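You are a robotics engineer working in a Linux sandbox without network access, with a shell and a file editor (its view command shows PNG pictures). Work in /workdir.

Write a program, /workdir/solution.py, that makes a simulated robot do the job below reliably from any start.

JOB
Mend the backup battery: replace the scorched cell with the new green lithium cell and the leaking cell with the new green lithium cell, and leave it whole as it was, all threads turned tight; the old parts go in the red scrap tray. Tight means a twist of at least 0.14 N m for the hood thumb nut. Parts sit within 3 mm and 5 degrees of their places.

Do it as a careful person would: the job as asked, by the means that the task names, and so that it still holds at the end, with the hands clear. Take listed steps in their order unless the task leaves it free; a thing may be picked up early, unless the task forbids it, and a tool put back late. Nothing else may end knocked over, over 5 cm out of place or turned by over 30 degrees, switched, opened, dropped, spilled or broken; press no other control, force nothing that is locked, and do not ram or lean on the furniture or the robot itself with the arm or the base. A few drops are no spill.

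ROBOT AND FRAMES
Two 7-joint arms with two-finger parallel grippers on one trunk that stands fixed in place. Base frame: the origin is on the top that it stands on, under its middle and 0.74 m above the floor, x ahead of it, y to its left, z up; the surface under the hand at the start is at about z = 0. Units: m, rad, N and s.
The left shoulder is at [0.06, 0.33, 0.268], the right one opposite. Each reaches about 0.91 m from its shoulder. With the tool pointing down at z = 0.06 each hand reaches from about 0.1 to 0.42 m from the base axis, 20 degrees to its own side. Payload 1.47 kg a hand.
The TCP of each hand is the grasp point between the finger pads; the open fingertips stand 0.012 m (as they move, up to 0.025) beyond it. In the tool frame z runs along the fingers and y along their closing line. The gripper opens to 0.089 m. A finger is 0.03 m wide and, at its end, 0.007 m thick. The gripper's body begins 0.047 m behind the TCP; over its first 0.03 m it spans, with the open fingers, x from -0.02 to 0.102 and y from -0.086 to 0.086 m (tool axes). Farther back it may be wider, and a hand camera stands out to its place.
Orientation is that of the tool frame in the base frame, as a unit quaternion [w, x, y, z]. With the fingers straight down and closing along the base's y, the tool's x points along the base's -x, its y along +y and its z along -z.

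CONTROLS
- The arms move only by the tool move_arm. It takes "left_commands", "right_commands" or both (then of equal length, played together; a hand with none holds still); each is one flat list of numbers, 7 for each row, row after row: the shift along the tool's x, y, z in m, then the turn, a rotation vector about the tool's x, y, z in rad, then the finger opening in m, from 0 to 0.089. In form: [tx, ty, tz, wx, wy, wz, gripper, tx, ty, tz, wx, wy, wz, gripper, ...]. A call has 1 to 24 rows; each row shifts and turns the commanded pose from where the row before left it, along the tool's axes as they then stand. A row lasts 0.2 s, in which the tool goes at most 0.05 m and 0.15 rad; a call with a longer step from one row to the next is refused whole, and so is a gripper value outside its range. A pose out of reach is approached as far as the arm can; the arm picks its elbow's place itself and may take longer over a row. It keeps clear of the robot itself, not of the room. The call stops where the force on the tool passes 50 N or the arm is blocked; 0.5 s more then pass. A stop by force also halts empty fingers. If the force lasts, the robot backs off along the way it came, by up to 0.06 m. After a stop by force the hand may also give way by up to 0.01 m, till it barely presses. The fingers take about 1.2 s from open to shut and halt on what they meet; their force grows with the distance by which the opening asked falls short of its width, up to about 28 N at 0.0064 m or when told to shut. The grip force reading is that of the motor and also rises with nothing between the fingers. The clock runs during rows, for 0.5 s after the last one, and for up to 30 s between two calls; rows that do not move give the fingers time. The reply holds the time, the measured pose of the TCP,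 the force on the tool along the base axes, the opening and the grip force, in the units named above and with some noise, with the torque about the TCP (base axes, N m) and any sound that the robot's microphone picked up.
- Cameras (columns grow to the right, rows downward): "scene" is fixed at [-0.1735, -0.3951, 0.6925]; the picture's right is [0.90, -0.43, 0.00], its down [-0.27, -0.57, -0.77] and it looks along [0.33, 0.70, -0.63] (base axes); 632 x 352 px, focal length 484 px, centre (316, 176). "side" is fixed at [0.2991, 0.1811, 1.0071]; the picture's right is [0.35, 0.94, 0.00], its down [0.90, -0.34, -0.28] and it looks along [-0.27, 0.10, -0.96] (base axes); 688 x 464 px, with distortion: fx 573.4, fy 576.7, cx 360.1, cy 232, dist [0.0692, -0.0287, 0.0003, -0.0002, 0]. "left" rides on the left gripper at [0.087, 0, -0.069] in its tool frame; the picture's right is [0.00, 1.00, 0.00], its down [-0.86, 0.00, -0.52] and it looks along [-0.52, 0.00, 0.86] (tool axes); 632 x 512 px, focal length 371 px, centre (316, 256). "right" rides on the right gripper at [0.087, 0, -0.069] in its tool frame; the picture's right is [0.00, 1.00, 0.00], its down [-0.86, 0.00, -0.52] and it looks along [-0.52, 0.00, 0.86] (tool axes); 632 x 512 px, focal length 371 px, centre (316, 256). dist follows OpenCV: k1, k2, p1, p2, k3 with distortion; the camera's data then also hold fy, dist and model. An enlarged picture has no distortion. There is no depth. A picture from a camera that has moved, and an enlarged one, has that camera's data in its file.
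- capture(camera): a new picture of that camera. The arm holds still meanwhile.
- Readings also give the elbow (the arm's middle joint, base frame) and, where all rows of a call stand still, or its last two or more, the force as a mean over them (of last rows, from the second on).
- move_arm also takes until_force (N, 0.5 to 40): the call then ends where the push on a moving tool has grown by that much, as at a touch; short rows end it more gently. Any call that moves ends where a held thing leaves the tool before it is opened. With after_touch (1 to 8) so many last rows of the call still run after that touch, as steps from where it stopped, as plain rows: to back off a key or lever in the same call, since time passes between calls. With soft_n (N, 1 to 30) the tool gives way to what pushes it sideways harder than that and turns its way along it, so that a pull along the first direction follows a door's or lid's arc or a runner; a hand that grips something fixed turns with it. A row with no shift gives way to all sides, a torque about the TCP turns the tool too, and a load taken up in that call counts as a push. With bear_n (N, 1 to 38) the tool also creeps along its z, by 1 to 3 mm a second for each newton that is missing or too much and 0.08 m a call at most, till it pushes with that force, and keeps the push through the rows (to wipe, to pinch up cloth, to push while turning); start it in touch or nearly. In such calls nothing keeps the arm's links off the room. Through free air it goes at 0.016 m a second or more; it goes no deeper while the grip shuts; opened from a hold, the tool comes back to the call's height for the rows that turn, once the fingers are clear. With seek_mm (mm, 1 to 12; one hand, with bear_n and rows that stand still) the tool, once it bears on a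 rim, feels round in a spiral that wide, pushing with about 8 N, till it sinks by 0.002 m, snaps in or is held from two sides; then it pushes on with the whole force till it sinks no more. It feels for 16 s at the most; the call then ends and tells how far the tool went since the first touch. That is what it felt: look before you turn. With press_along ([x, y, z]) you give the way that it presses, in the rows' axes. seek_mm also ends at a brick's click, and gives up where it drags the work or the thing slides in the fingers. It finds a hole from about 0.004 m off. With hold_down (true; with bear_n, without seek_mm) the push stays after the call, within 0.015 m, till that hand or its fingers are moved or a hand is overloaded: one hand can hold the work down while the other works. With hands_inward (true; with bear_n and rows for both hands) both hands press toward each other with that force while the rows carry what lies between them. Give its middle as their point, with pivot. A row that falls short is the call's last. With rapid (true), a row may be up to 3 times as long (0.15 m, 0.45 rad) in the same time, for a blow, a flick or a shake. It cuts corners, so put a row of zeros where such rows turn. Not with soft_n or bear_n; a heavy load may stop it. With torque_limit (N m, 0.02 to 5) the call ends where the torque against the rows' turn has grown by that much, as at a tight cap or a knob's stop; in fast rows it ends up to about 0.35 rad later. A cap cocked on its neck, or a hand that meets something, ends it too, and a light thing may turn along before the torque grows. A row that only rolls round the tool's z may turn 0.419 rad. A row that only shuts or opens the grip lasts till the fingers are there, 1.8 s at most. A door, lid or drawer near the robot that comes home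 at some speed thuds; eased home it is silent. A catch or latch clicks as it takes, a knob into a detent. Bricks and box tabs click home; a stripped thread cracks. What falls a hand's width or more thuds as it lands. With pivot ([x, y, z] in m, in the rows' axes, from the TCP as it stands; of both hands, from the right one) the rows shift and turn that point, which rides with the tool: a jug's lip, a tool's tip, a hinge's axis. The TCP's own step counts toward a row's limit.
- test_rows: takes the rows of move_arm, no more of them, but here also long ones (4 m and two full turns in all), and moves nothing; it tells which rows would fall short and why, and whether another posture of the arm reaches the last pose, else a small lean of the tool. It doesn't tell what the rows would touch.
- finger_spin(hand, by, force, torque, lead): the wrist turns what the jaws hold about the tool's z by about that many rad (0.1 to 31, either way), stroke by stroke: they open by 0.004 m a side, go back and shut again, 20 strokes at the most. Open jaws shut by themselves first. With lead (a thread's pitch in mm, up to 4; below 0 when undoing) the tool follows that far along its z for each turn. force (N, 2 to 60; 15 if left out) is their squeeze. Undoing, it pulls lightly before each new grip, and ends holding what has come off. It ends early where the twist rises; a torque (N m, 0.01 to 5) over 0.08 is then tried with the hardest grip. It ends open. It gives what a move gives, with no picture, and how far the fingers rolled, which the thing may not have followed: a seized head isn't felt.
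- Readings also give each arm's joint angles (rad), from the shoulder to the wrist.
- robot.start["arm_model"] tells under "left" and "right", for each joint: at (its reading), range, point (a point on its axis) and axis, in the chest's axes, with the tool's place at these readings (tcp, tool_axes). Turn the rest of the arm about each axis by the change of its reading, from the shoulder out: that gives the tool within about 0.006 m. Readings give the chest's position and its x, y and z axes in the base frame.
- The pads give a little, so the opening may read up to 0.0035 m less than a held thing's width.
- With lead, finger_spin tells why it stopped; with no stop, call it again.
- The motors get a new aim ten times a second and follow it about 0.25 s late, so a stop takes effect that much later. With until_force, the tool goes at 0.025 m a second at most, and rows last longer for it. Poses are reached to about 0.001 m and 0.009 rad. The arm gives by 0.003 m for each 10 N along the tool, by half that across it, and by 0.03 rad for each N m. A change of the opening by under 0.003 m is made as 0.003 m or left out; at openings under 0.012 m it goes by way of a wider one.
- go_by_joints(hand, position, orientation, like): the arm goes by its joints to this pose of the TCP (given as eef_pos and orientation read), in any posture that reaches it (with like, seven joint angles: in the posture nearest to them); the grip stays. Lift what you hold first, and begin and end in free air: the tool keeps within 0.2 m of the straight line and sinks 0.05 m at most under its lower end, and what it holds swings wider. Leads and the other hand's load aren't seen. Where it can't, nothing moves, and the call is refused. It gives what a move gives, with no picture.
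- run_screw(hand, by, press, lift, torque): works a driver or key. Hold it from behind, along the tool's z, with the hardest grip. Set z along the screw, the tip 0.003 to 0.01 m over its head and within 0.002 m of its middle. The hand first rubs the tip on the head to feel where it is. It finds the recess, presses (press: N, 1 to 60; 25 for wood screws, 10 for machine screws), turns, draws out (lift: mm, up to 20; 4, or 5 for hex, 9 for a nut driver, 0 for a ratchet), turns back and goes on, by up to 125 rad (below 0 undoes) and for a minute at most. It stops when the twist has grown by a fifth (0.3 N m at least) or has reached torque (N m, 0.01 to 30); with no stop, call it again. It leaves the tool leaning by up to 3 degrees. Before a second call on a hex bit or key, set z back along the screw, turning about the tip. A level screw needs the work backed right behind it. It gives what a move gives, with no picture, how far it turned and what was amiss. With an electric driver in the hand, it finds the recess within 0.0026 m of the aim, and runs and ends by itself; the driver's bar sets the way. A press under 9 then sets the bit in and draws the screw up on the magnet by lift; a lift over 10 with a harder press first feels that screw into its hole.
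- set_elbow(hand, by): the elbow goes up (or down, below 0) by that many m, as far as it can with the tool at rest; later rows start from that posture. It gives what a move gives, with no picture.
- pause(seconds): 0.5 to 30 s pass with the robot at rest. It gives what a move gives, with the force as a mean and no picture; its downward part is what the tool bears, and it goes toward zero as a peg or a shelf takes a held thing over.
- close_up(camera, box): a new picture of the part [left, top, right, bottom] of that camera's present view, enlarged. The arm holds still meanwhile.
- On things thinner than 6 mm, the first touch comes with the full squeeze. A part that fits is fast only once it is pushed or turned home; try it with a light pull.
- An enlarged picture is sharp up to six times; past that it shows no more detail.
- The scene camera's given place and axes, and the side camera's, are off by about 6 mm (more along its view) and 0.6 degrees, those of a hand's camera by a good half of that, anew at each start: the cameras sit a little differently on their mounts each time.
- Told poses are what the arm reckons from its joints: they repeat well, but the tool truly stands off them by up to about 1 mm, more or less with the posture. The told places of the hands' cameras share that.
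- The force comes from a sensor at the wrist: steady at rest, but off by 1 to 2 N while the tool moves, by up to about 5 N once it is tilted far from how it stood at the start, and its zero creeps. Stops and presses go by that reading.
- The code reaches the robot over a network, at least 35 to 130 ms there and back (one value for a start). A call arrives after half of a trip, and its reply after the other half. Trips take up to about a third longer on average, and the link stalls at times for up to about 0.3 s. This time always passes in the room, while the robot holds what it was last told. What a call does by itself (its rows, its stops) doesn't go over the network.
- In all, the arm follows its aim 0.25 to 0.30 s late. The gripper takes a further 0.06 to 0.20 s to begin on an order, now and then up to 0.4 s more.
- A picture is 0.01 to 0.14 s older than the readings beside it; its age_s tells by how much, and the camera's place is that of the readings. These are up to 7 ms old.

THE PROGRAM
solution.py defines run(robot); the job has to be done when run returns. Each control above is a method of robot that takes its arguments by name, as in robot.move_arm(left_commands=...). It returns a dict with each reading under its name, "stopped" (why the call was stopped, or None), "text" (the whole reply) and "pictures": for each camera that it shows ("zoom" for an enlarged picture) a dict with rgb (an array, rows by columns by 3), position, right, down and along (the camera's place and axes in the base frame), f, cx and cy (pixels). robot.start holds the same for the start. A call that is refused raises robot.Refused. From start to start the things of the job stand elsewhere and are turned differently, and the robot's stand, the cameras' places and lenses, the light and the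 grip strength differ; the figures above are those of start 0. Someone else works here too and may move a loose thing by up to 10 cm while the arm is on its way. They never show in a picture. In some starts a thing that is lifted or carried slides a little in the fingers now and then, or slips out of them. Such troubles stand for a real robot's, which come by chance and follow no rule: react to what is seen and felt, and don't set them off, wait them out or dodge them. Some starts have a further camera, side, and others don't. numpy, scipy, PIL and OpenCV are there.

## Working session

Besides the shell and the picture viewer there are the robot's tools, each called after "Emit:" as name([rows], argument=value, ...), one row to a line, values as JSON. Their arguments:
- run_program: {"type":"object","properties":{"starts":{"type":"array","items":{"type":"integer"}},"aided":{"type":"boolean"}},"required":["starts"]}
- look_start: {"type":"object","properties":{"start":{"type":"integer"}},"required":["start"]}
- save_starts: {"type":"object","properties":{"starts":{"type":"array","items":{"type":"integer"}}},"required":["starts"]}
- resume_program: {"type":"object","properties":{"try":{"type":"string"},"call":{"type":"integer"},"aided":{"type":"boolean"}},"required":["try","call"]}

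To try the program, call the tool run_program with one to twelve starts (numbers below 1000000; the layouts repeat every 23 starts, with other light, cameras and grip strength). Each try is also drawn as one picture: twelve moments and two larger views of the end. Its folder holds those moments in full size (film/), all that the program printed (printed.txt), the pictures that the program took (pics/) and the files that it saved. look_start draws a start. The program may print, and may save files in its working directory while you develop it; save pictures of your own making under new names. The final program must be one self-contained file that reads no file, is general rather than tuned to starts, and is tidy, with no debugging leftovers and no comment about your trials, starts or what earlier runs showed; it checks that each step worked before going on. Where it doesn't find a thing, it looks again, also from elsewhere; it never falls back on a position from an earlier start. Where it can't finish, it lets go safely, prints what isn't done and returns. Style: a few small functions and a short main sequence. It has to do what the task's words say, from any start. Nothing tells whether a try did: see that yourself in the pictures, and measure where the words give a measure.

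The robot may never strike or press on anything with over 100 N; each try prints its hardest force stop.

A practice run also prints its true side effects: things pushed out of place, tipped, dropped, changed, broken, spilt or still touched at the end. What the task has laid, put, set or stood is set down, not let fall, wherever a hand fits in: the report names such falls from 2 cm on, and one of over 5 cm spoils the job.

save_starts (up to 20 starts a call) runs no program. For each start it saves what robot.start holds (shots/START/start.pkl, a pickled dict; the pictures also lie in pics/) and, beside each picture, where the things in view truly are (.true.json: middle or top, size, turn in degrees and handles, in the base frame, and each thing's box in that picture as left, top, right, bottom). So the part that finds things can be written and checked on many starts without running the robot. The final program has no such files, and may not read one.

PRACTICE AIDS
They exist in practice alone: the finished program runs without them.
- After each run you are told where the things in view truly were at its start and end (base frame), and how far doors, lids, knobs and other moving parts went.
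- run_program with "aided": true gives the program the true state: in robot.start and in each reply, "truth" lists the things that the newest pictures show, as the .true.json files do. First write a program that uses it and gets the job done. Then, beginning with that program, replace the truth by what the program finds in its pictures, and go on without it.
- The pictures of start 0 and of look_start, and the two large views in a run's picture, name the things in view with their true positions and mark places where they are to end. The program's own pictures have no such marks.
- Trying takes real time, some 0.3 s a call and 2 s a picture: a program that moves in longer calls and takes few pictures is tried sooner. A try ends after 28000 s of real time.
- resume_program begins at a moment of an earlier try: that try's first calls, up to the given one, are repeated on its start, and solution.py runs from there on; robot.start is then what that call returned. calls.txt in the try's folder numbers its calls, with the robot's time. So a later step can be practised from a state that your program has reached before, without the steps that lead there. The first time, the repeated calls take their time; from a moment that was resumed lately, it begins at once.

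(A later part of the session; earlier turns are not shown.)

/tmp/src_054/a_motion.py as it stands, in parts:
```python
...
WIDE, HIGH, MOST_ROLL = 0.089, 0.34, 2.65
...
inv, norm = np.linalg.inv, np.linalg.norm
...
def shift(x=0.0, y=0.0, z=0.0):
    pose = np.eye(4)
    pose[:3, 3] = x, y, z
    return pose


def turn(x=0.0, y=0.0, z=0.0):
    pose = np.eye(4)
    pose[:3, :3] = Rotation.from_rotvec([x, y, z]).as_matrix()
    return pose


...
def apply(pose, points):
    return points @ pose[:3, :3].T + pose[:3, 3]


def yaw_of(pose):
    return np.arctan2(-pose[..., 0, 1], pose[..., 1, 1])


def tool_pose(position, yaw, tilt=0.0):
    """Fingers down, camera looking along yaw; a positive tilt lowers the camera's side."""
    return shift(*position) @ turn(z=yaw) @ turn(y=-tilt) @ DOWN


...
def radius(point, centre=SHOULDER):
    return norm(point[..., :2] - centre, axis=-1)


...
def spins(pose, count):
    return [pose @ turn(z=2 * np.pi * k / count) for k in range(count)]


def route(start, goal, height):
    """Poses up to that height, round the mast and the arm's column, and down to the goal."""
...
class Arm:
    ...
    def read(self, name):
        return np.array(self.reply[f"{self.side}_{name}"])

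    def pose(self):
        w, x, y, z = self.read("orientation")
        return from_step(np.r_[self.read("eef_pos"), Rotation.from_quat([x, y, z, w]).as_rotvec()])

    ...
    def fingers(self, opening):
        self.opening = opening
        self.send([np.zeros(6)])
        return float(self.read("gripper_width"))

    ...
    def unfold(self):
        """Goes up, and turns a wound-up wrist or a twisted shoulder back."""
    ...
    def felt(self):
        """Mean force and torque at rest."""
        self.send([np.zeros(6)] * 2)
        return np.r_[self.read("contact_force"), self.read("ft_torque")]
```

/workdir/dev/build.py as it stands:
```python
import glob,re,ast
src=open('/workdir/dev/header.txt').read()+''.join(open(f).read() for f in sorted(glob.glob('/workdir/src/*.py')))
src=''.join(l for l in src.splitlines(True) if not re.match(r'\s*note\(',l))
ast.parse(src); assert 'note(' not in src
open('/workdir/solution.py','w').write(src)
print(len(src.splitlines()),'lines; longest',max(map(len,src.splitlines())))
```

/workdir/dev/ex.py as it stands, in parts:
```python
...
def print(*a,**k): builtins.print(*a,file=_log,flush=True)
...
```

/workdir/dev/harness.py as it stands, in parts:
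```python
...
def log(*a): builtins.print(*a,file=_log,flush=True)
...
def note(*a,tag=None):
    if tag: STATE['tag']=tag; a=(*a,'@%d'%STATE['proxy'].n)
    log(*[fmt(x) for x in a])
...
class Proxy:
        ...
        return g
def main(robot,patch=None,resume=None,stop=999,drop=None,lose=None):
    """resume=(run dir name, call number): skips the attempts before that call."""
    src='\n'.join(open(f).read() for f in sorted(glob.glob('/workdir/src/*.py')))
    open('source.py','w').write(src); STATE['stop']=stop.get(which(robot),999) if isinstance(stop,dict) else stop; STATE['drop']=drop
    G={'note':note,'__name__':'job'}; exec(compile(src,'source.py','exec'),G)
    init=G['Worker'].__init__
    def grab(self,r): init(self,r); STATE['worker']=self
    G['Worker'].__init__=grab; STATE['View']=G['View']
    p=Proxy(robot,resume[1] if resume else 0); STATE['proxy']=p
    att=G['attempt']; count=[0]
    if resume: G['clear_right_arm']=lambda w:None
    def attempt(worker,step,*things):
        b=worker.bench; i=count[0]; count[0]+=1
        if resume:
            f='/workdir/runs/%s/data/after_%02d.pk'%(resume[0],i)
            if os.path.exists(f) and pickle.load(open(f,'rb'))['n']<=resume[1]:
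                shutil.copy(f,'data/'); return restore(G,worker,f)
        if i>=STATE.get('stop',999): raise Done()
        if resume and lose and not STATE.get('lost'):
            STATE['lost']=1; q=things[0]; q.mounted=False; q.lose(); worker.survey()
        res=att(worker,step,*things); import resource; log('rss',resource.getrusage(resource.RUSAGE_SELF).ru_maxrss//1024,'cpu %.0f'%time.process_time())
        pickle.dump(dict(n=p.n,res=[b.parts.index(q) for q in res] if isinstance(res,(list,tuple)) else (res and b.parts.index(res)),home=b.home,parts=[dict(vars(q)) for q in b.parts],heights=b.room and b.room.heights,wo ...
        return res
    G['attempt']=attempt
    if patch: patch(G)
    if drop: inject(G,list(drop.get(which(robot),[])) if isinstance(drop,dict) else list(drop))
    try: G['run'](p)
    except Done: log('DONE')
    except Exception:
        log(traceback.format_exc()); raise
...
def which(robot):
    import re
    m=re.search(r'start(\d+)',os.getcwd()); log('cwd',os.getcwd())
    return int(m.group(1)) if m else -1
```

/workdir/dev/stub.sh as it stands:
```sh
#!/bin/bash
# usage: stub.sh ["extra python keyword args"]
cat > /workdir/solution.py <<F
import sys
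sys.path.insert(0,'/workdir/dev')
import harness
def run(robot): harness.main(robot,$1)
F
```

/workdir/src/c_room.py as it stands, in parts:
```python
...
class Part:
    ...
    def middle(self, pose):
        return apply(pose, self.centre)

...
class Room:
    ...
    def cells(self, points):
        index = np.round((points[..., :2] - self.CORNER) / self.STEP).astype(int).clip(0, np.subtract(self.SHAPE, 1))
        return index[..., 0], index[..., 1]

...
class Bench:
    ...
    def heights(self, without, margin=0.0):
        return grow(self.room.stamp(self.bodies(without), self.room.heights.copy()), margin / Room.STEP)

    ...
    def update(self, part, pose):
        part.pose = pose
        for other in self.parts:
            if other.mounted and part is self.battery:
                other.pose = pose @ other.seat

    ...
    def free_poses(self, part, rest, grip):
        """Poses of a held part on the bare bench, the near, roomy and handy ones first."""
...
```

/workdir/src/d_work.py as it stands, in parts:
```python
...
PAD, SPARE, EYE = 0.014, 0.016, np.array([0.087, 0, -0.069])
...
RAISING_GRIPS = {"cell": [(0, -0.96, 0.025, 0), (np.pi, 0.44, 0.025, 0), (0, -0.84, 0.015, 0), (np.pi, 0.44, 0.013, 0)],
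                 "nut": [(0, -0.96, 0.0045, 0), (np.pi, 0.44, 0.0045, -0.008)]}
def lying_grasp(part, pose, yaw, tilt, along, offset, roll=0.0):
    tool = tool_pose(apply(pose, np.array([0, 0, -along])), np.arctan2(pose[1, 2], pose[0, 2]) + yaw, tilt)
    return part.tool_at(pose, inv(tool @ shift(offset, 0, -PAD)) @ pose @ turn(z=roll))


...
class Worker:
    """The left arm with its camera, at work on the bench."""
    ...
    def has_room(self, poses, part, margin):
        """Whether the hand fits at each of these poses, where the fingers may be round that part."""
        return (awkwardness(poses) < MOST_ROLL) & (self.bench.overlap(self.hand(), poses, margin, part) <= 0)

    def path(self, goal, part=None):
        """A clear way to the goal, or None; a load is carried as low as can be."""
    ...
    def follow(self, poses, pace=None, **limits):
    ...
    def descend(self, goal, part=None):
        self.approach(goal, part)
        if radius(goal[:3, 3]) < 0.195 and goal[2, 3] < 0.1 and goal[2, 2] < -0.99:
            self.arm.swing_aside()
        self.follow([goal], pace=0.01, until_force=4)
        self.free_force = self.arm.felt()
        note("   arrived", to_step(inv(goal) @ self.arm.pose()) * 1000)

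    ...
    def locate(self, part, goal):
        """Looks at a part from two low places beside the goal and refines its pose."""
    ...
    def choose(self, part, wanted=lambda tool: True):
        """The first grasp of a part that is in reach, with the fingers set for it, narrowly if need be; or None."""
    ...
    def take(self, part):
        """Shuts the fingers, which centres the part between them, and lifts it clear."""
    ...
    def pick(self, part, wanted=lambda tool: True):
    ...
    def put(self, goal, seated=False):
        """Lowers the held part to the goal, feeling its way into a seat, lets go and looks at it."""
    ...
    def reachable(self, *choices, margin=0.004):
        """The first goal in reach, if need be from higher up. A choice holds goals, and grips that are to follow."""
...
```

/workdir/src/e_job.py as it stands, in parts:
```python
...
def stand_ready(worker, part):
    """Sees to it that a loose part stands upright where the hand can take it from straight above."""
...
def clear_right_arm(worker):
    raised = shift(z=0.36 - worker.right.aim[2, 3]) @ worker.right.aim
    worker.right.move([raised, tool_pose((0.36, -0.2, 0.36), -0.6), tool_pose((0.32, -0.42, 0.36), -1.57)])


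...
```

```bash
cd /workdir && cat > dev/scramble.py <<'E'
import numpy as np, traceback
OFF={**{k:-0.1 for k in (1,4,5,15,17,20,21,22)},9:-0.05,16:-0.05}
def scramble(G,p,n,note,log,lie=0.6):
    globals().update({k:v for k,v in G.items() if not k.startswith('__') and k!='note'})
    R=np.random.default_rng(n+7); y0=OFF.get(n%23,0); w=Worker(p); b=w.bench
    clear_right_arm(w); attempt(w,Worker.survey); attempt(w,stand_up_spares)
    def free(part,pose,m):
        return b.heights(part,m)[b.room.cells(apply(pose,part.body))].max()<=0
    def move_to(part,sample,m):
        for k in range(3000):
            goal=sample()
            if not free(part,goal,m): continue
            ok=lambda tool: w.has_room((goal@inv(part.pose)@tool)[None],part,0.004)[0] and w.path(goal@inv(part.pose)@tool,part)
            if w.choose(part,ok) is None:
                tries[0]+=1; note('SCR infeasible',part.kind,part.middle(goal),np.degrees(yaw_of(goal)),goal[2,2])
                if tries[0]>14: return
                continue
            w.pick(part,ok); w.put(goal); return
    def battery(w):
        def sample():
            x,y=(R.uniform(0.08,0.32),R.uniform(0.15,0.30)) if R.uniform()<0.75 else (R.uniform(0.24,0.33),R.uniform(0.28,0.43))
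            yaw=np.radians(R.uniform(-140,-40)); yaw+=np.pi*(np.cos(yaw-yaw_of(b.battery.pose))<0)
            return shift(x,y+y0)@turn(z=yaw)
        move_to(b.battery,sample,0.005)
    spot=lambda: shift(R.uniform(0.10,0.28),R.uniform(0.32,0.52)+y0)@turn(z=R.uniform(0,2*np.pi))
    def lay(w,c):
        stand_ready(w,c); w.arm.fingers(c.width+SPARE); w.margin=0.004
        for way in RAISING_GRIPS['cell'][:3]:
            grip=inv(lying_grasp(c,c.lying,*way))@c.lying
            tool=next((t for t in sorted((s@inv(grip) for s in spins(c.pose,16)),key=awkwardness) if w.path(t,c)),None)
            if tool is not None: break
        else: return
        old=c.pose; w.locate(c,shift(*(c.pose[:3,3]+(0,0,0.003)))@tool_pose((0,0,0),yaw_of(tool))); tool=shift(*(c.pose-old)[:3,3])@tool
        w.descend(tool,c); w.take(c)
        rest=next(r for r in spins(c.lying,24)[::1] if abs((r@inv(w.grip))[2,1])<0.14 and (r@inv(w.grip))[2,2]<-0.3)
        rest=min((c.lying@turn(z=a) for a in np.radians(np.arange(0,360,1))),key=lambda r:abs((r@inv(w.grip))[2,1])+(r@inv(w.grip))[2,2])
        w.put(w.reachable([b.free_poses(c,rest,w.grip)],margin=0.012))
    def lay_once(w,c):
        if c.pose[2,2]>0.5: lay(w,c)
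    def place(w,c):
        if c.pose[2,2]>0.5: move_to(c,lambda: spot()@c.upright,0.008)
        else:
            def sample():
                s=spot(); m=c.middle(c.pose); return s@shift(-m[0],-m[1])@c.pose
            move_to(c,sample,0.005)
    tries=[0]; attempt(w,battery)
    for c in b.spares:
        if R.uniform()<lie: attempt(w,lay_once,c)
    for c in b.spares:
        tries[0]=0; attempt(w,place,c)
    w.arm.fingers(WIDE); w.arm.unfold(); w.follow(route(w.arm.aim,tool_pose((0.33,0.48,0.34),np.pi),0.36)); w.arm.felt()
    print('SCRAMBLED',*['%s(%.0f,%.0f,%.0f) r%.0f yaw%.0f;'%(q.shape,*q.middle(q.pose)*1000,radius(q.middle(q.pose))*1000,np.degrees(yaw_of(q.pose) if q.pose[2,2]>.5 else np.arctan2(q.pose[1,2],q.pose[0,2]))) for q in (b.battery,*b.spares)])
    G['View'].mount=np.eye(4); G['View'].calibrated=False; p.start=p.last; log('SCRAMBLED @%d'%p.n)
E
python3 - <<'E'
s=open('/workdir/dev/harness.py').read()
s=s.replace("drop=None,lose=None):","drop=None,lose=None,scramble=None):")
s=s.replace("    att=G['attempt']; count=[0]\n","""    att=G['attempt']; count=[0]
    if scramble and not resume:
        import scramble as S
        try: S.scramble(G,p,which(robot),note,log,scramble)
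        except Exception: log(traceback.format_exc()); print('SCRAMBLE FAILED'); return
""")
open('/workdir/dev/harness.py','w').write(s)
E
dev/stub.sh "scramble=0.6"
```

```text
(no output)
```

Emit:
run_program(starts=[400,401,402,403,404,405,406,407], aided=true)

```text
start 400: the program ran to its end; ended at 1680 s after 1917 calls; force stops 0; side effects: none; picture: runs/057_start400/film.png
truly, at the start (base frame, m): backup battery base middle [0.083, 0.149, 0.054], turned -106.0 degrees; green lithium cell middle [0.235, 0.35, 0.033], turned 143.0 degrees; green lithium cell middle [0.189, 0.41, 0.039], turned -130.0 degrees; red contact board middle [0.083, 0.149, 0.083], turned -106.0 degrees; grey battery hood middle [0.083, 0.149, 0.082], turned -106.0 degrees; hood thumb nut middle [0.103, 0.221, 0.1], turned -106.0 degrees; hood thumb nut middle [0.063, 0.078, 0.1], turned -106.0 degrees; red scrap tray top [0.268, -0.038, 0.004], turned 68.0 degrees; battery leaflet middle [0.5, 0.107, 0.133], turned -94.0 degrees; blue cloth middle [0.431, 0.475, 0.022], its own corners [[0.35, 0.514, 0.009], [0.375, 0.484, 0.001], [0.477, 0.376, 0.001], [0.423, 0.557, 0.006]], 21% lying open; teal t-shirt middle [0.479, -0.233, 0.035], its own corners (two of the hem, then the upper outer ends) [[0.56, -0.238, 0.002], [0.484, -0.256, 0.001], [0.463, -0.135, 0.001], [0.54, -0.306, 0.003]], the middle of its top edge [0.387, -0.181, 0.002], 17% lying open; red scrap tray middle [0.268, -0.038, 0.014], turned -112.0 degrees; new cell holder middle [0.167, 0.4, 0.01], turned -81.0 degrees; six pole terminal middle [0.188, 0.252, 0.011], turned -92.0 degrees
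truly, at the end (base frame, m): backup battery base middle [0.292, 0.319, 0.054], turned -132.0 degrees; green lithium cell middle [0.263, 0.285, 0.043], turned 34.0 degrees; green lithium cell middle [0.303, 0.33, 0.043], turned -103.0 degrees; red contact board middle [0.292, 0.319, 0.083], turned -132.0 degrees; grey battery hood middle [0.293, 0.319, 0.082], turned -132.0 degrees; hood thumb nut middle [0.342, 0.374, 0.1], turned 3.0 degrees; hood thumb nut middle [0.243, 0.264, 0.1], turned 3.0 degrees; scorched cell middle [0.244, -0.03, 0.037], turned 90.0 degrees; leaking cell middle [0.261, -0.058, 0.037], turned 120.0 degrees; red scrap tray top [0.268, -0.038, 0.004], turned 68.0 degrees; six pole terminal middle [0.188, 0.252, 0.011], turned -92.0 degrees; folded teal t-shirt middle [0.293, -0.461, 0.031], turned -89.0 degrees; folded teal t-shirt middle [0.301, -0.456, 0.01], turned -91.0 degrees; new cell holder middle [0.167, 0.4, 0.01], turned -81.0 degrees; relay box middle [0.228, -0.248, 0.013], turned -90.0 degrees; teal t-shirt middle [0.479, -0.233, 0.035], its own corners (two of the hem, then the upper outer ends) [[0.56, -0.238, 0.002], [0.484, -0.256, 0.001], [0.463, -0.135, 0.001], [0.54, -0.306, 0.003]], the middle of its top edge [0.387, -0.181, 0.002], 17% lying open
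place new cell: the new cell is out of reach
SCRAMBLED battery(293,318,53) r234 yaw47; cell(265,444,8) r235 yaw116; cell(124,468,8) r152 yaw-179;
mount hood: the arm stopped: out of reach
mount hood: the arm stopped: stopped in row 3 (left hand): the force on the tool changed by as much as was asked
The battery is mended.

start 401: the program ran to its end; ended at 1545 s after 1545 calls; force stops 0; side effects: none; picture: runs/057_start401/film.png
truly, at the start (base frame, m): backup battery base middle [0.278, 0.198, 0.054], turned -88.0 degrees; green lithium cell middle [0.276, 0.243, 0.043], turned -88.0 degrees; green lithium cell middle [0.233, 0.413, 0.033], turned 15.0 degrees; green lithium cell middle [0.279, 0.183, 0.043], turned -88.0 degrees; green lithium cell middle [0.184, 0.368, 0.033], turned 21.0 degrees; red contact board middle [0.278, 0.198, 0.083], turned -88.0 degrees; grey battery hood middle [0.278, 0.198, 0.082], turned -88.0 degrees; hood thumb nut middle [0.275, 0.272, 0.1], turned -88.0 degrees; hood thumb nut middle [0.281, 0.124, 0.1], turned -88.0 degrees; scorched cell middle [0.277, 0.213, 0.043], turned -88.0 degrees; leaking cell middle [0.28, 0.153, 0.043], turned -88.0 degrees; red scrap tray top [0.197, 0.024, 0.004], turned 101.0 degrees; battery leaflet middle [0.491, 0.161, 0.133], turned -98.0 degrees; teal t-shirt middle [0.479, -0.183, 0.035], its own corners (two of the hem, then the upper outer ends) [[0.56, -0.188, 0.002], [0.484, -0.206, 0.001], [0.463, -0.085, 0.001], [0.54, -0.256, 0.003]], the middle of its top edge [0.387, -0.131, 0.002], 17% lying open; blue cloth middle [0.431, 0.525, 0.022], its own corners [[0.35, 0.564, 0.009], [0.375, 0.534, 0.001], [0.477, 0.426, 0.001], [0.423, 0.607, 0.006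]], 21% lying open; red scrap tray middle [0.197, 0.024, 0.014], turned -79.0 degrees
truly, at the end (base frame, m): backup battery base middle [0.133, 0.181, 0.054], turned -138.0 degrees; green lithium cell middle [0.166, 0.212, 0.043], turned -138.0 degrees; green lithium cell middle [0.099, 0.151, 0.043], turned 55.0 degrees; green lithium cell middle [0.121, 0.171, 0.043], turned -138.0 degrees; green lithium cell middle [0.144, 0.191, 0.043], turned 178.0 degrees; red contact board middle [0.132, 0.181, 0.083], turned -138.0 degrees; grey battery hood middle [0.133, 0.181, 0.082], turned -138.0 degrees; hood thumb nut middle [0.188, 0.231, 0.1], turned 68.0 degrees; hood thumb nut middle [0.078, 0.132, 0.1], turned 29.0 degrees; scorched cell middle [0.193, 0.043, 0.037], turned 90.0 degrees; leaking cell middle [0.221, 0.028, 0.037], turned 150.0 degrees; red scrap tray top [0.197, 0.024, 0.004], turned 101.0 degrees; folded teal t-shirt middle [0.293, -0.411, 0.031], turned -89.0 degrees; folded teal t-shirt middle [0.301, -0.406, 0.01], turned -91.0 degrees; six pole terminal middle [0.188, 0.302, 0.011], turned -92.0 degrees; red scrap tray middle [0.197, 0.024, 0.014], turned -79.0 degrees
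SCRAMBLED battery(131,181,53) r165 yaw42; cell(178,357,8) r121 yaw-152; cell(277,511,32) r283 yaw69;
The battery is mended.

start 402: the program ran to its end; ended at 1674 s after 1402 calls; force stops 0; side effects: none; picture: runs/057_start402/film.png
truly, at the start (base frame, m): backup battery base middle [0.191, 0.165, 0.054], turned -95.0 degrees; green lithium cell middle [0.195, 0.21, 0.043], turned -95.0 degrees; green lithium cell middle [0.182, 0.496, 0.033], turned -46.0 degrees; green lithium cell middle [0.19, 0.15, 0.043], turned -95.0 degrees; green lithium cell middle [0.206, 0.443, 0.039], turned -56.0 degrees; red contact board middle [0.191, 0.165, 0.083], turned -95.0 degrees; grey battery hood middle [0.191, 0.165, 0.082], turned -95.0 degrees; hood thumb nut middle [0.198, 0.239, 0.1], turned -95.0 degrees; hood thumb nut middle [0.184, 0.092, 0.1], turned -95.0 degrees; scorched cell middle [0.192, 0.18, 0.043], turned -95.0 degrees; leaking cell middle [0.187, 0.12, 0.043], turned -95.0 degrees; red scrap tray top [0.196, -0.011, 0.004], turned 77.0 degrees; battery leaflet middle [0.472, 0.161, 0.133], turned -104.0 degrees; blue cloth middle [0.431, 0.525, 0.022], its own corners [[0.35, 0.564, 0.009], [0.375, 0.534, 0.001], [0.477, 0.426, 0.001], [0.423, 0.607, 0.006]], 21% lying open; teal t-shirt middle [0.479, -0.183, 0.035], its own corners (two of the hem, then the upper outer ends) [[0.56, -0.188, 0.002], [0.484, -0.206, 0.001], [0.463, -0.085, 0.001], [0.54, -0.256, 0.003]], the middle of its top edge [0.387, -0.131, 0.002], 17% lying open; red scrap tray middle [0.196, -0.011, 0.014], turned -103.0 degrees
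truly, at the end (base frame, m): backup battery base middle [0.165, 0.151, 0.054], turned -53.0 degrees; green lithium cell middle [0.138, 0.187, 0.043], turned -53.0 degrees; green lithium cell middle [0.192, 0.115, 0.043], turned 157.0 degrees; green lithium cell middle [0.174, 0.139, 0.043], turned -53.0 degrees; green lithium cell middle [0.156, 0.162, 0.043], turned 112.0 degrees; grey battery hood middle [0.165, 0.15, 0.082], turned -53.0 degrees; hood thumb nut middle [0.12, 0.21, 0.1], turned 78.0 degrees; hood thumb nut middle [0.21, 0.092, 0.1], turned 143.0 degrees; scorched cell middle [0.2, 0.008, 0.037], turned -90.0 degrees; leaking cell middle [0.22, -0.018, 0.037], turned -50.0 degrees; red scrap tray top [0.196, -0.012, 0.004], turned 77.0 degrees; folded teal t-shirt middle [0.293, -0.411, 0.031], turned -89.0 degrees; folded teal t-shirt middle [0.301, -0.406, 0.01], turned -91.0 degrees; six pole terminal middle [0.188, 0.302, 0.011], turned -92.0 degrees; red scrap tray middle [0.196, -0.012, 0.014], turned -103.0 degrees; battery leaflet middle [0.472, 0.161, 0.133], turned -104.0 degrees
SCRAMBLED battery(165,151,53) r208 yaw127; cell(161,519,8) r215 yaw-163; cell(273,461,8) r250 yaw-47;
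mount new cell: the new cell has slid in the fingers
The battery is mended.

start 403: the program ran to its end; ended at 1411 s after 1152 calls; force stops 0; side effects: none; picture: runs/057_start403/film.png
truly, at the start (base frame, m): backup battery base middle [0.271, 0.179, 0.054], turned -110.0 degrees; green lithium cell middle [0.287, 0.221, 0.043], turned -110.0 degrees; green lithium cell middle [0.158, 0.46, 0.039], turned 12.0 degrees; green lithium cell middle [0.266, 0.165, 0.043], turned -110.0 degrees; green lithium cell middle [0.237, 0.467, 0.033], turned -37.0 degrees; red contact board middle [0.271, 0.179, 0.083], turned -110.0 degrees; grey battery hood middle [0.271, 0.179, 0.082], turned -110.0 degrees; hood thumb nut middle [0.297, 0.249, 0.1], turned -110.0 degrees; hood thumb nut middle [0.246, 0.11, 0.1], turned -110.0 degrees; scorched cell middle [0.277, 0.193, 0.043], turned -110.0 degrees; leaking cell middle [0.256, 0.137, 0.043], turned -110.0 degrees; red scrap tray top [0.224, -0.002, 0.004], turned 82.0 degrees; battery leaflet middle [0.51, 0.18, 0.133], turned -90.0 degrees; teal t-shirt middle [0.479, -0.183, 0.035], its own corners (two of the hem, then the upper outer ends) [[0.56, -0.187, 0.002], [0.484, -0.206, 0.001], [0.463, -0.084, 0.001], [0.54, -0.256, 0.003]], the middle of its top edge [0.387, -0.13, 0.002], 17% lying open; red scrap tray middle [0.224, -0.002, 0.014], turned -98.0 degrees; relay box middle [0.228, -0.198, 0.013], turned -90.0 degrees
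truly, at the end (base frame, m): backup battery base middle [0.29, 0.281, 0.054], turned -95.0 degrees; green lithium cell middle [0.294, 0.326, 0.043], turned -95.0 degrees; green lithium cell middle [0.291, 0.296, 0.043], turned 2.0 degrees; green lithium cell middle [0.288, 0.266, 0.043], turned -95.0 degrees; green lithium cell middle [0.286, 0.236, 0.043], turned -111.0 degrees; red contact board middle [0.29, 0.281, 0.083], turned -95.0 degrees; grey battery hood middle [0.29, 0.28, 0.082], turned -95.0 degrees; hood thumb nut middle [0.296, 0.354, 0.1], turned 33.0 degrees; hood thumb nut middle [0.283, 0.207, 0.1], turned 29.0 degrees; scorched cell middle [0.226, 0.017, 0.037], turned -90.0 degrees; leaking cell middle [0.222, -0.022, 0.037], turned -90.0 degrees; red scrap tray top [0.224, -0.002, 0.004], turned 82.0 degrees; folded teal t-shirt middle [0.293, -0.411, 0.031], turned -89.0 degrees; six pole terminal middle [0.188, 0.302, 0.011], turned -92.0 degrees; folded teal t-shirt middle [0.301, -0.406, 0.01], turned -91.0 degrees; new cell holder middle [0.175, 0.425, 0.01], turned -102.0 degrees
SCRAMBLED battery(291,278,54) r237 yaw86; cell(249,405,9) r203 yaw70; cell(221,358,33) r163 yaw-106;
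The battery is mended.

start 404: the program ran to its end; ended at 1328 s after 1125 calls; force stops 0; side effects: none; picture: runs/057_start404/film.png
truly, at the start (base frame, m): backup battery base middle [0.272, 0.181, 0.054], turned -53.0 degrees; green lithium cell middle [0.245, 0.217, 0.043], turned -53.0 degrees; green lithium cell middle [0.224, 0.42, 0.033], turned 68.0 degrees; green lithium cell middle [0.281, 0.169, 0.043], turned -53.0 degrees; green lithium cell middle [0.145, 0.495, 0.033], turned 104.0 degrees; red contact board middle [0.272, 0.181, 0.083], turned -53.0 degrees; grey battery hood middle [0.272, 0.181, 0.082], turned -53.0 degrees; hood thumb nut middle [0.227, 0.24, 0.1], turned -53.0 degrees; hood thumb nut middle [0.316, 0.121, 0.1], turned -53.0 degrees; scorched cell middle [0.263, 0.193, 0.043], turned -53.0 degrees; leaking cell middle [0.299, 0.145, 0.043], turned -53.0 degrees; red scrap tray top [0.189, -0.031, 0.004], turned 68.0 degrees; battery leaflet middle [0.491, 0.188, 0.133], turned -92.0 degrees; blue cloth middle [0.43, 0.525, 0.022], its own corners [[0.35, 0.565, 0.009], [0.375, 0.535, 0.001], [0.477, 0.426, 0.001], [0.423, 0.607, 0.006]], 21% lying open; red scrap tray middle [0.189, -0.031, 0.014], turned -112.0 degrees; teal t-shirt middle [0.479, -0.183, 0.035], its own corners (two of the hem, then the upper outer ends) [[0.56, -0.187, 0.002], [0.484, -0.206, 0.001], [0.463, -0.084, 0.001], [0.54, -0.256, 0.003]], the middle of its top edge [0.387, -0.13, 0.002], 17% lying open
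truly, at the end (base frame, m): backup battery base middle [0.297, 0.3, 0.054], turned -65.0 degrees; green lithium cell middle [0.278, 0.34, 0.043], turned -65.0 degrees; green lithium cell middle [0.29, 0.313, 0.043], turned 132.0 degrees; green lithium cell middle [0.303, 0.286, 0.043], turned -65.0 degrees; green lithium cell middle [0.316, 0.259, 0.043], turned -81.0 degrees; red contact board middle [0.297, 0.3, 0.083], turned -65.0 degrees; grey battery hood middle [0.321, -0.045, 0.012], turned -87.0 degrees; hood thumb nut middle [0.32, 0.436, 0.007], turned 145.0 degrees; hood thumb nut middle [0.32, 0.149, 0.007], turned 130.0 degrees; scorched cell middle [0.167, -0.033, 0.037], turned -99.0 degrees; leaking cell middle [0.177, -0.062, 0.037], turned -69.0 degrees; red scrap tray top [0.189, -0.046, 0.004], turned 59.0 degrees; folded teal t-shirt middle [0.293, -0.411, 0.031], turned -89.0 degrees; folded teal t-shirt middle [0.301, -0.406, 0.01], turned -91.0 degrees; red scrap tray middle [0.189, -0.046, 0.014], turned -121.0 degrees; teal t-shirt middle [0.479, -0.183, 0.035], its own corners (two of the hem, then the upper outer ends) [[0.56, -0.187, 0.002], [0.484, -0.206, 0.001], [0.463, -0.084, 0.001], [0.54, -0.256, 0.003]], the middle of its top edge [0.387, -0.13, 0.002], 17% lying open
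SCRAMBLED battery(297,299,54) r239 yaw115; cell(240,520,32) r262 yaw-102; cell(163,501,9) r199 yaw70;
mount hood: the arm stopped: out of reach
mount hood: the arm stopped: stopped in row 4 (left hand): the force on the tool changed by as much as was asked
mount hood: the arm stopped: stopped in row 2 (left hand): the force on the tool changed by as much as was asked
mount hood: the hood does not go down
mount hood: the hood does not go down
mount hood: the hood does not go down
mount hood: the hood does not go down
mount hood: the hood does not go down
Not done: 'mount hood' and the steps after it.

start 405: the program ran to its end; ended at 1541 s after 1556 calls; force stops 0; side effects: none; picture: runs/057_start405/film.png
truly, at the start (base frame, m): backup battery base middle [0.222, 0.178, 0.054], turned -64.0 degrees; green lithium cell middle [0.202, 0.219, 0.043], turned -64.0 degrees; green lithium cell middle [0.153, 0.416, 0.039], turned 163.0 degrees; green lithium cell middle [0.229, 0.165, 0.043], turned -64.0 degrees; green lithium cell middle [0.238, 0.422, 0.033], turned -40.0 degrees; grey battery hood middle [0.222, 0.178, 0.082], turned -64.0 degrees; hood thumb nut middle [0.189, 0.245, 0.1], turned -64.0 degrees; hood thumb nut middle [0.255, 0.112, 0.1], turned -64.0 degrees; scorched cell middle [0.215, 0.192, 0.043], turned -64.0 degrees; leaking cell middle [0.242, 0.138, 0.043], turned -64.0 degrees; red scrap tray top [0.21, -0.031, 0.004], turned 68.0 degrees; battery leaflet middle [0.467, 0.191, 0.133], turned -90.0 degrees; red scrap tray middle [0.21, -0.031, 0.014], turned -112.0 degrees; teal t-shirt middle [0.479, -0.183, 0.035], its own corners (two of the hem, then the upper outer ends) [[0.56, -0.187, 0.002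], [0.484, -0.206, 0.001], [0.463, -0.084, 0.001], [0.54, -0.256, 0.003]], the middle of its top edge [0.387, -0.13, 0.002], 17% lying open; orange key switch middle [0.191, 0.969, 0.017], turned -90.0 degrees; white key switch middle [0.149, 0.969, 0.017], turned -90.0 degrees
truly, at the end (base frame, m): backup battery base middle [0.199, 0.177, 0.054], turned -130.0 degrees; green lithium cell middle [0.228, 0.211, 0.043], turned -130.0 degrees; green lithium cell middle [0.209, 0.188, 0.043], turned 32.0 degrees; green lithium cell middle [0.19, 0.165, 0.043], turned -130.0 degrees; green lithium cell middle [0.17, 0.142, 0.043], turned 36.0 degrees; red contact board middle [0.2, 0.177, 0.083], turned -130.0 degrees; grey battery hood middle [0.2, 0.176, 0.082], turned -130.0 degrees; hood thumb nut middle [0.247, 0.233, 0.1], turned -7.0 degrees; hood thumb nut middle [0.152, 0.12, 0.1], turned -17.0 degrees; scorched cell middle [0.187, -0.021, 0.037], turned -90.0 degrees; leaking cell middle [0.202, -0.05, 0.037], turned -90.0 degrees; red scrap tray top [0.21, -0.031, 0.004], turned 68.0 degrees; folded teal t-shirt middle [0.293, -0.411, 0.031], turned -89.0 degrees; six pole terminal middle [0.188, 0.302, 0.011], turned -92.0 degrees; folded teal t-shirt middle [0.301, -0.406, 0.01], turned -91.0 degrees; new cell holder middle [0.177, 0.408, 0.01], turned -85.0 degrees
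SCRAMBLED battery(200,174,54) r210 yaw51; cell(216,326,33) r156 yaw-85; cell(151,483,33) r178 yaw97;
The battery is mended.

start 406: the program ran to its end; ended at 973 s after 1266 calls; force stops 0; side effects: none; picture: runs/057_start406/film.png
truly, at the start (base frame, m): backup battery base middle [0.281, 0.09, 0.054], turned -72.0 degrees; green lithium cell middle [0.267, 0.133, 0.043], turned -72.0 degrees; green lithium cell middle [0.15, 0.251, 0.009], turned -79.0 degrees; green lithium cell middle [0.286, 0.076, 0.043], turned -72.0 degrees; green lithium cell middle [0.25, 0.392, 0.009], turned 165.0 degrees; red contact board middle [0.281, 0.09, 0.083], turned -72.0 degrees; grey battery hood middle [0.281, 0.09, 0.082], turned -72.0 degrees; hood thumb nut middle [0.258, 0.161, 0.1], turned -72.0 degrees; hood thumb nut middle [0.304, 0.02, 0.1], turned -72.0 degrees; scorched cell middle [0.276, 0.105, 0.043], turned -72.0 degrees; leaking cell middle [0.295, 0.047, 0.043], turned -72.0 degrees; red scrap tray top [0.236, -0.091, 0.004], turned 87.0 degrees; battery leaflet middle [0.478, 0.089, 0.133], turned -95.0 degrees; blue cloth middle [0.43, 0.425, 0.022], its own corners [[0.35, 0.465, 0.009], [0.375, 0.435, 0.001], [0.477, 0.326, 0.001], [0.423, 0.507, 0.006]], 21% lying open; new cell holder middle [0.216, 0.309, 0.01], turned -96.0 degrees; six pole terminal middle [0.188, 0.202, 0.011], turned -92.0 degrees
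truly, at the end (base frame, m): backup battery base middle [0.312, 0.201, 0.054], turned -120.0 degrees; green lithium cell middle [0.334, 0.24, 0.043], turned -120.0 degrees; green lithium cell middle [0.142, 0.248, 0.033], turned 12.0 degrees; green lithium cell middle [0.273, 0.357, 0.009], turned 168.0 degrees; red contact board middle [0.312, 0.201, 0.083], turned -120.0 degrees; grey battery hood middle [0.312, 0.201, 0.082], turned -120.0 degrees; hood thumb nut middle [0.349, 0.265, 0.1], turned -120.0 degrees; hood thumb nut middle [0.276, 0.137, 0.1], turned -120.0 degrees; red scrap tray top [0.236, -0.091, 0.004], turned 87.0 degrees; six pole terminal middle [0.188, 0.202, 0.011], turned -92.0 degrees; new cell holder middle [0.216, 0.309, 0.01], turned -96.0 degrees; folded teal t-shirt middle [0.293, -0.511, 0.031], turned -89.0 degrees; folded teal t-shirt middle [0.302, -0.506, 0.01], turned -91.0 degrees; relay box middle [0.228, -0.298, 0.013], turned -90.0 degrees; teal t-shirt middle [0.479, -0.283, 0.035], its own corners (two of the hem, then the upper outer ends) [[0.56, -0.287, 0.002], [0.484, -0.306, 0.001], [0.463, -0.184, 0.001], [0.54, -0.356, 0.003]], the middle of its top edge [0.387, -0.23, 0.002], 17% lying open; battery leaflet middle [0.478, 0.089, 0.133], turned -95.0 degrees
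place new cell: there is no clear way down
place new cell: there is no clear way down
place new cell: there is no clear way down
place new cell: there is no clear way down
place new cell: there is no clear way down
place new cell: the new cell is out of reach
SCRAMBLE FAILED

start 407: the program ran to its end; ended at 1819 s after 1711 calls; force stops 0; side effects: none; picture: runs/057_start407/film.png
truly, at the start (base frame, m): backup battery base middle [0.301, 0.161, 0.054], turned -86.0 degrees; green lithium cell middle [0.171, 0.361, 0.039], turned -110.0 degrees; green lithium cell middle [0.302, 0.146, 0.043], turned -86.0 degrees; green lithium cell middle [0.243, 0.435, 0.009], turned 115.0 degrees; grey battery hood middle [0.301, 0.161, 0.082], turned -86.0 degrees; hood thumb nut middle [0.296, 0.235, 0.1], turned -86.0 degrees; hood thumb nut middle [0.305, 0.087, 0.1], turned -86.0 degrees; leaking cell middle [0.304, 0.116, 0.043], turned -86.0 degrees; red scrap tray top [0.161, 0.002, 0.004], turned 7.0 degrees; battery leaflet middle [0.521, 0.102, 0.133], turned -89.0 degrees; blue cloth middle [0.431, 0.475, 0.022], its own corners [[0.35, 0.514, 0.009], [0.375, 0.484, 0.001], [0.477, 0.376, 0.001], [0.423, 0.557, 0.006]], 21% lying open; teal t-shirt middle [0.479, -0.233, 0.035], its own corners (two of the hem, then the upper outer ends) [[0.56, -0.238, 0.002], [0.484, -0.256, 0.001], [0.463, -0.135, 0.001], [0.54, -0.306, 0.003]], the middle of its top edge [0.387, -0.181, 0.002], 17% lying open; new cell holder middle [0.181, 0.402, 0.01], turned -64.0 degrees
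truly, at the end (base frame, m): backup battery base middle [0.311, 0.23, 0.054], turned -82.0 degrees; green lithium cell middle [0.305, 0.275, 0.043], turned -82.0 degrees; green lithium cell middle [0.309, 0.245, 0.043], turned 29.0 degrees; green lithium cell middle [0.313, 0.215, 0.043], turned -82.0 degrees; green lithium cell middle [0.317, 0.186, 0.043], turned -157.0 degrees; red contact board middle [0.311, 0.231, 0.083], turned -82.0 degrees; grey battery hood middle [0.311, 0.23, 0.082], turned -82.0 degrees; hood thumb nut middle [0.301, 0.304, 0.1], turned 97.0 degrees; hood thumb nut middle [0.321, 0.157, 0.1], turned 136.0 degrees; scorched cell middle [0.158, 0.027, 0.037], turned -89.0 degrees; leaking cell middle [0.18, 0.004, 0.037], turned -60.0 degrees; red scrap tray top [0.161, 0.002, 0.004], turned 7.0 degrees; folded teal t-shirt middle [0.293, -0.461, 0.031], turned -89.0 degrees; six pole terminal middle [0.188, 0.252, 0.011], turned -92.0 degrees; folded teal t-shirt middle [0.301, -0.456, 0.01], turned -91.0 degrees; new cell holder middle [0.181, 0.402, 0.01], turned -64.0 degrees
place new cell: the new cell is not between the fingers
place new cell: there is no clear way down
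place new cell: there is no clear way down
SCRAMBLED battery(311,228,54) r271 yaw98; cell(239,429,32) r205 yaw36; cell(101,453,9) r130 yaw-137;
take off nut: the nut has left the fingers
The battery is mended.
```

```bash
cd /workdir && ls && wc -l src/*.py && python3 dev/build.py && cmp solution.py /tmp/solution_055.py && echo same
```

```text
dev
pics
runs
shots
solution.py
src
start0
  187 src/a_motion.py
  232 src/b_vision.py
  314 src/c_room.py
  331 src/d_work.py
  374 src/e_job.py
 1438 total
1428 lines; longest 130
same
```

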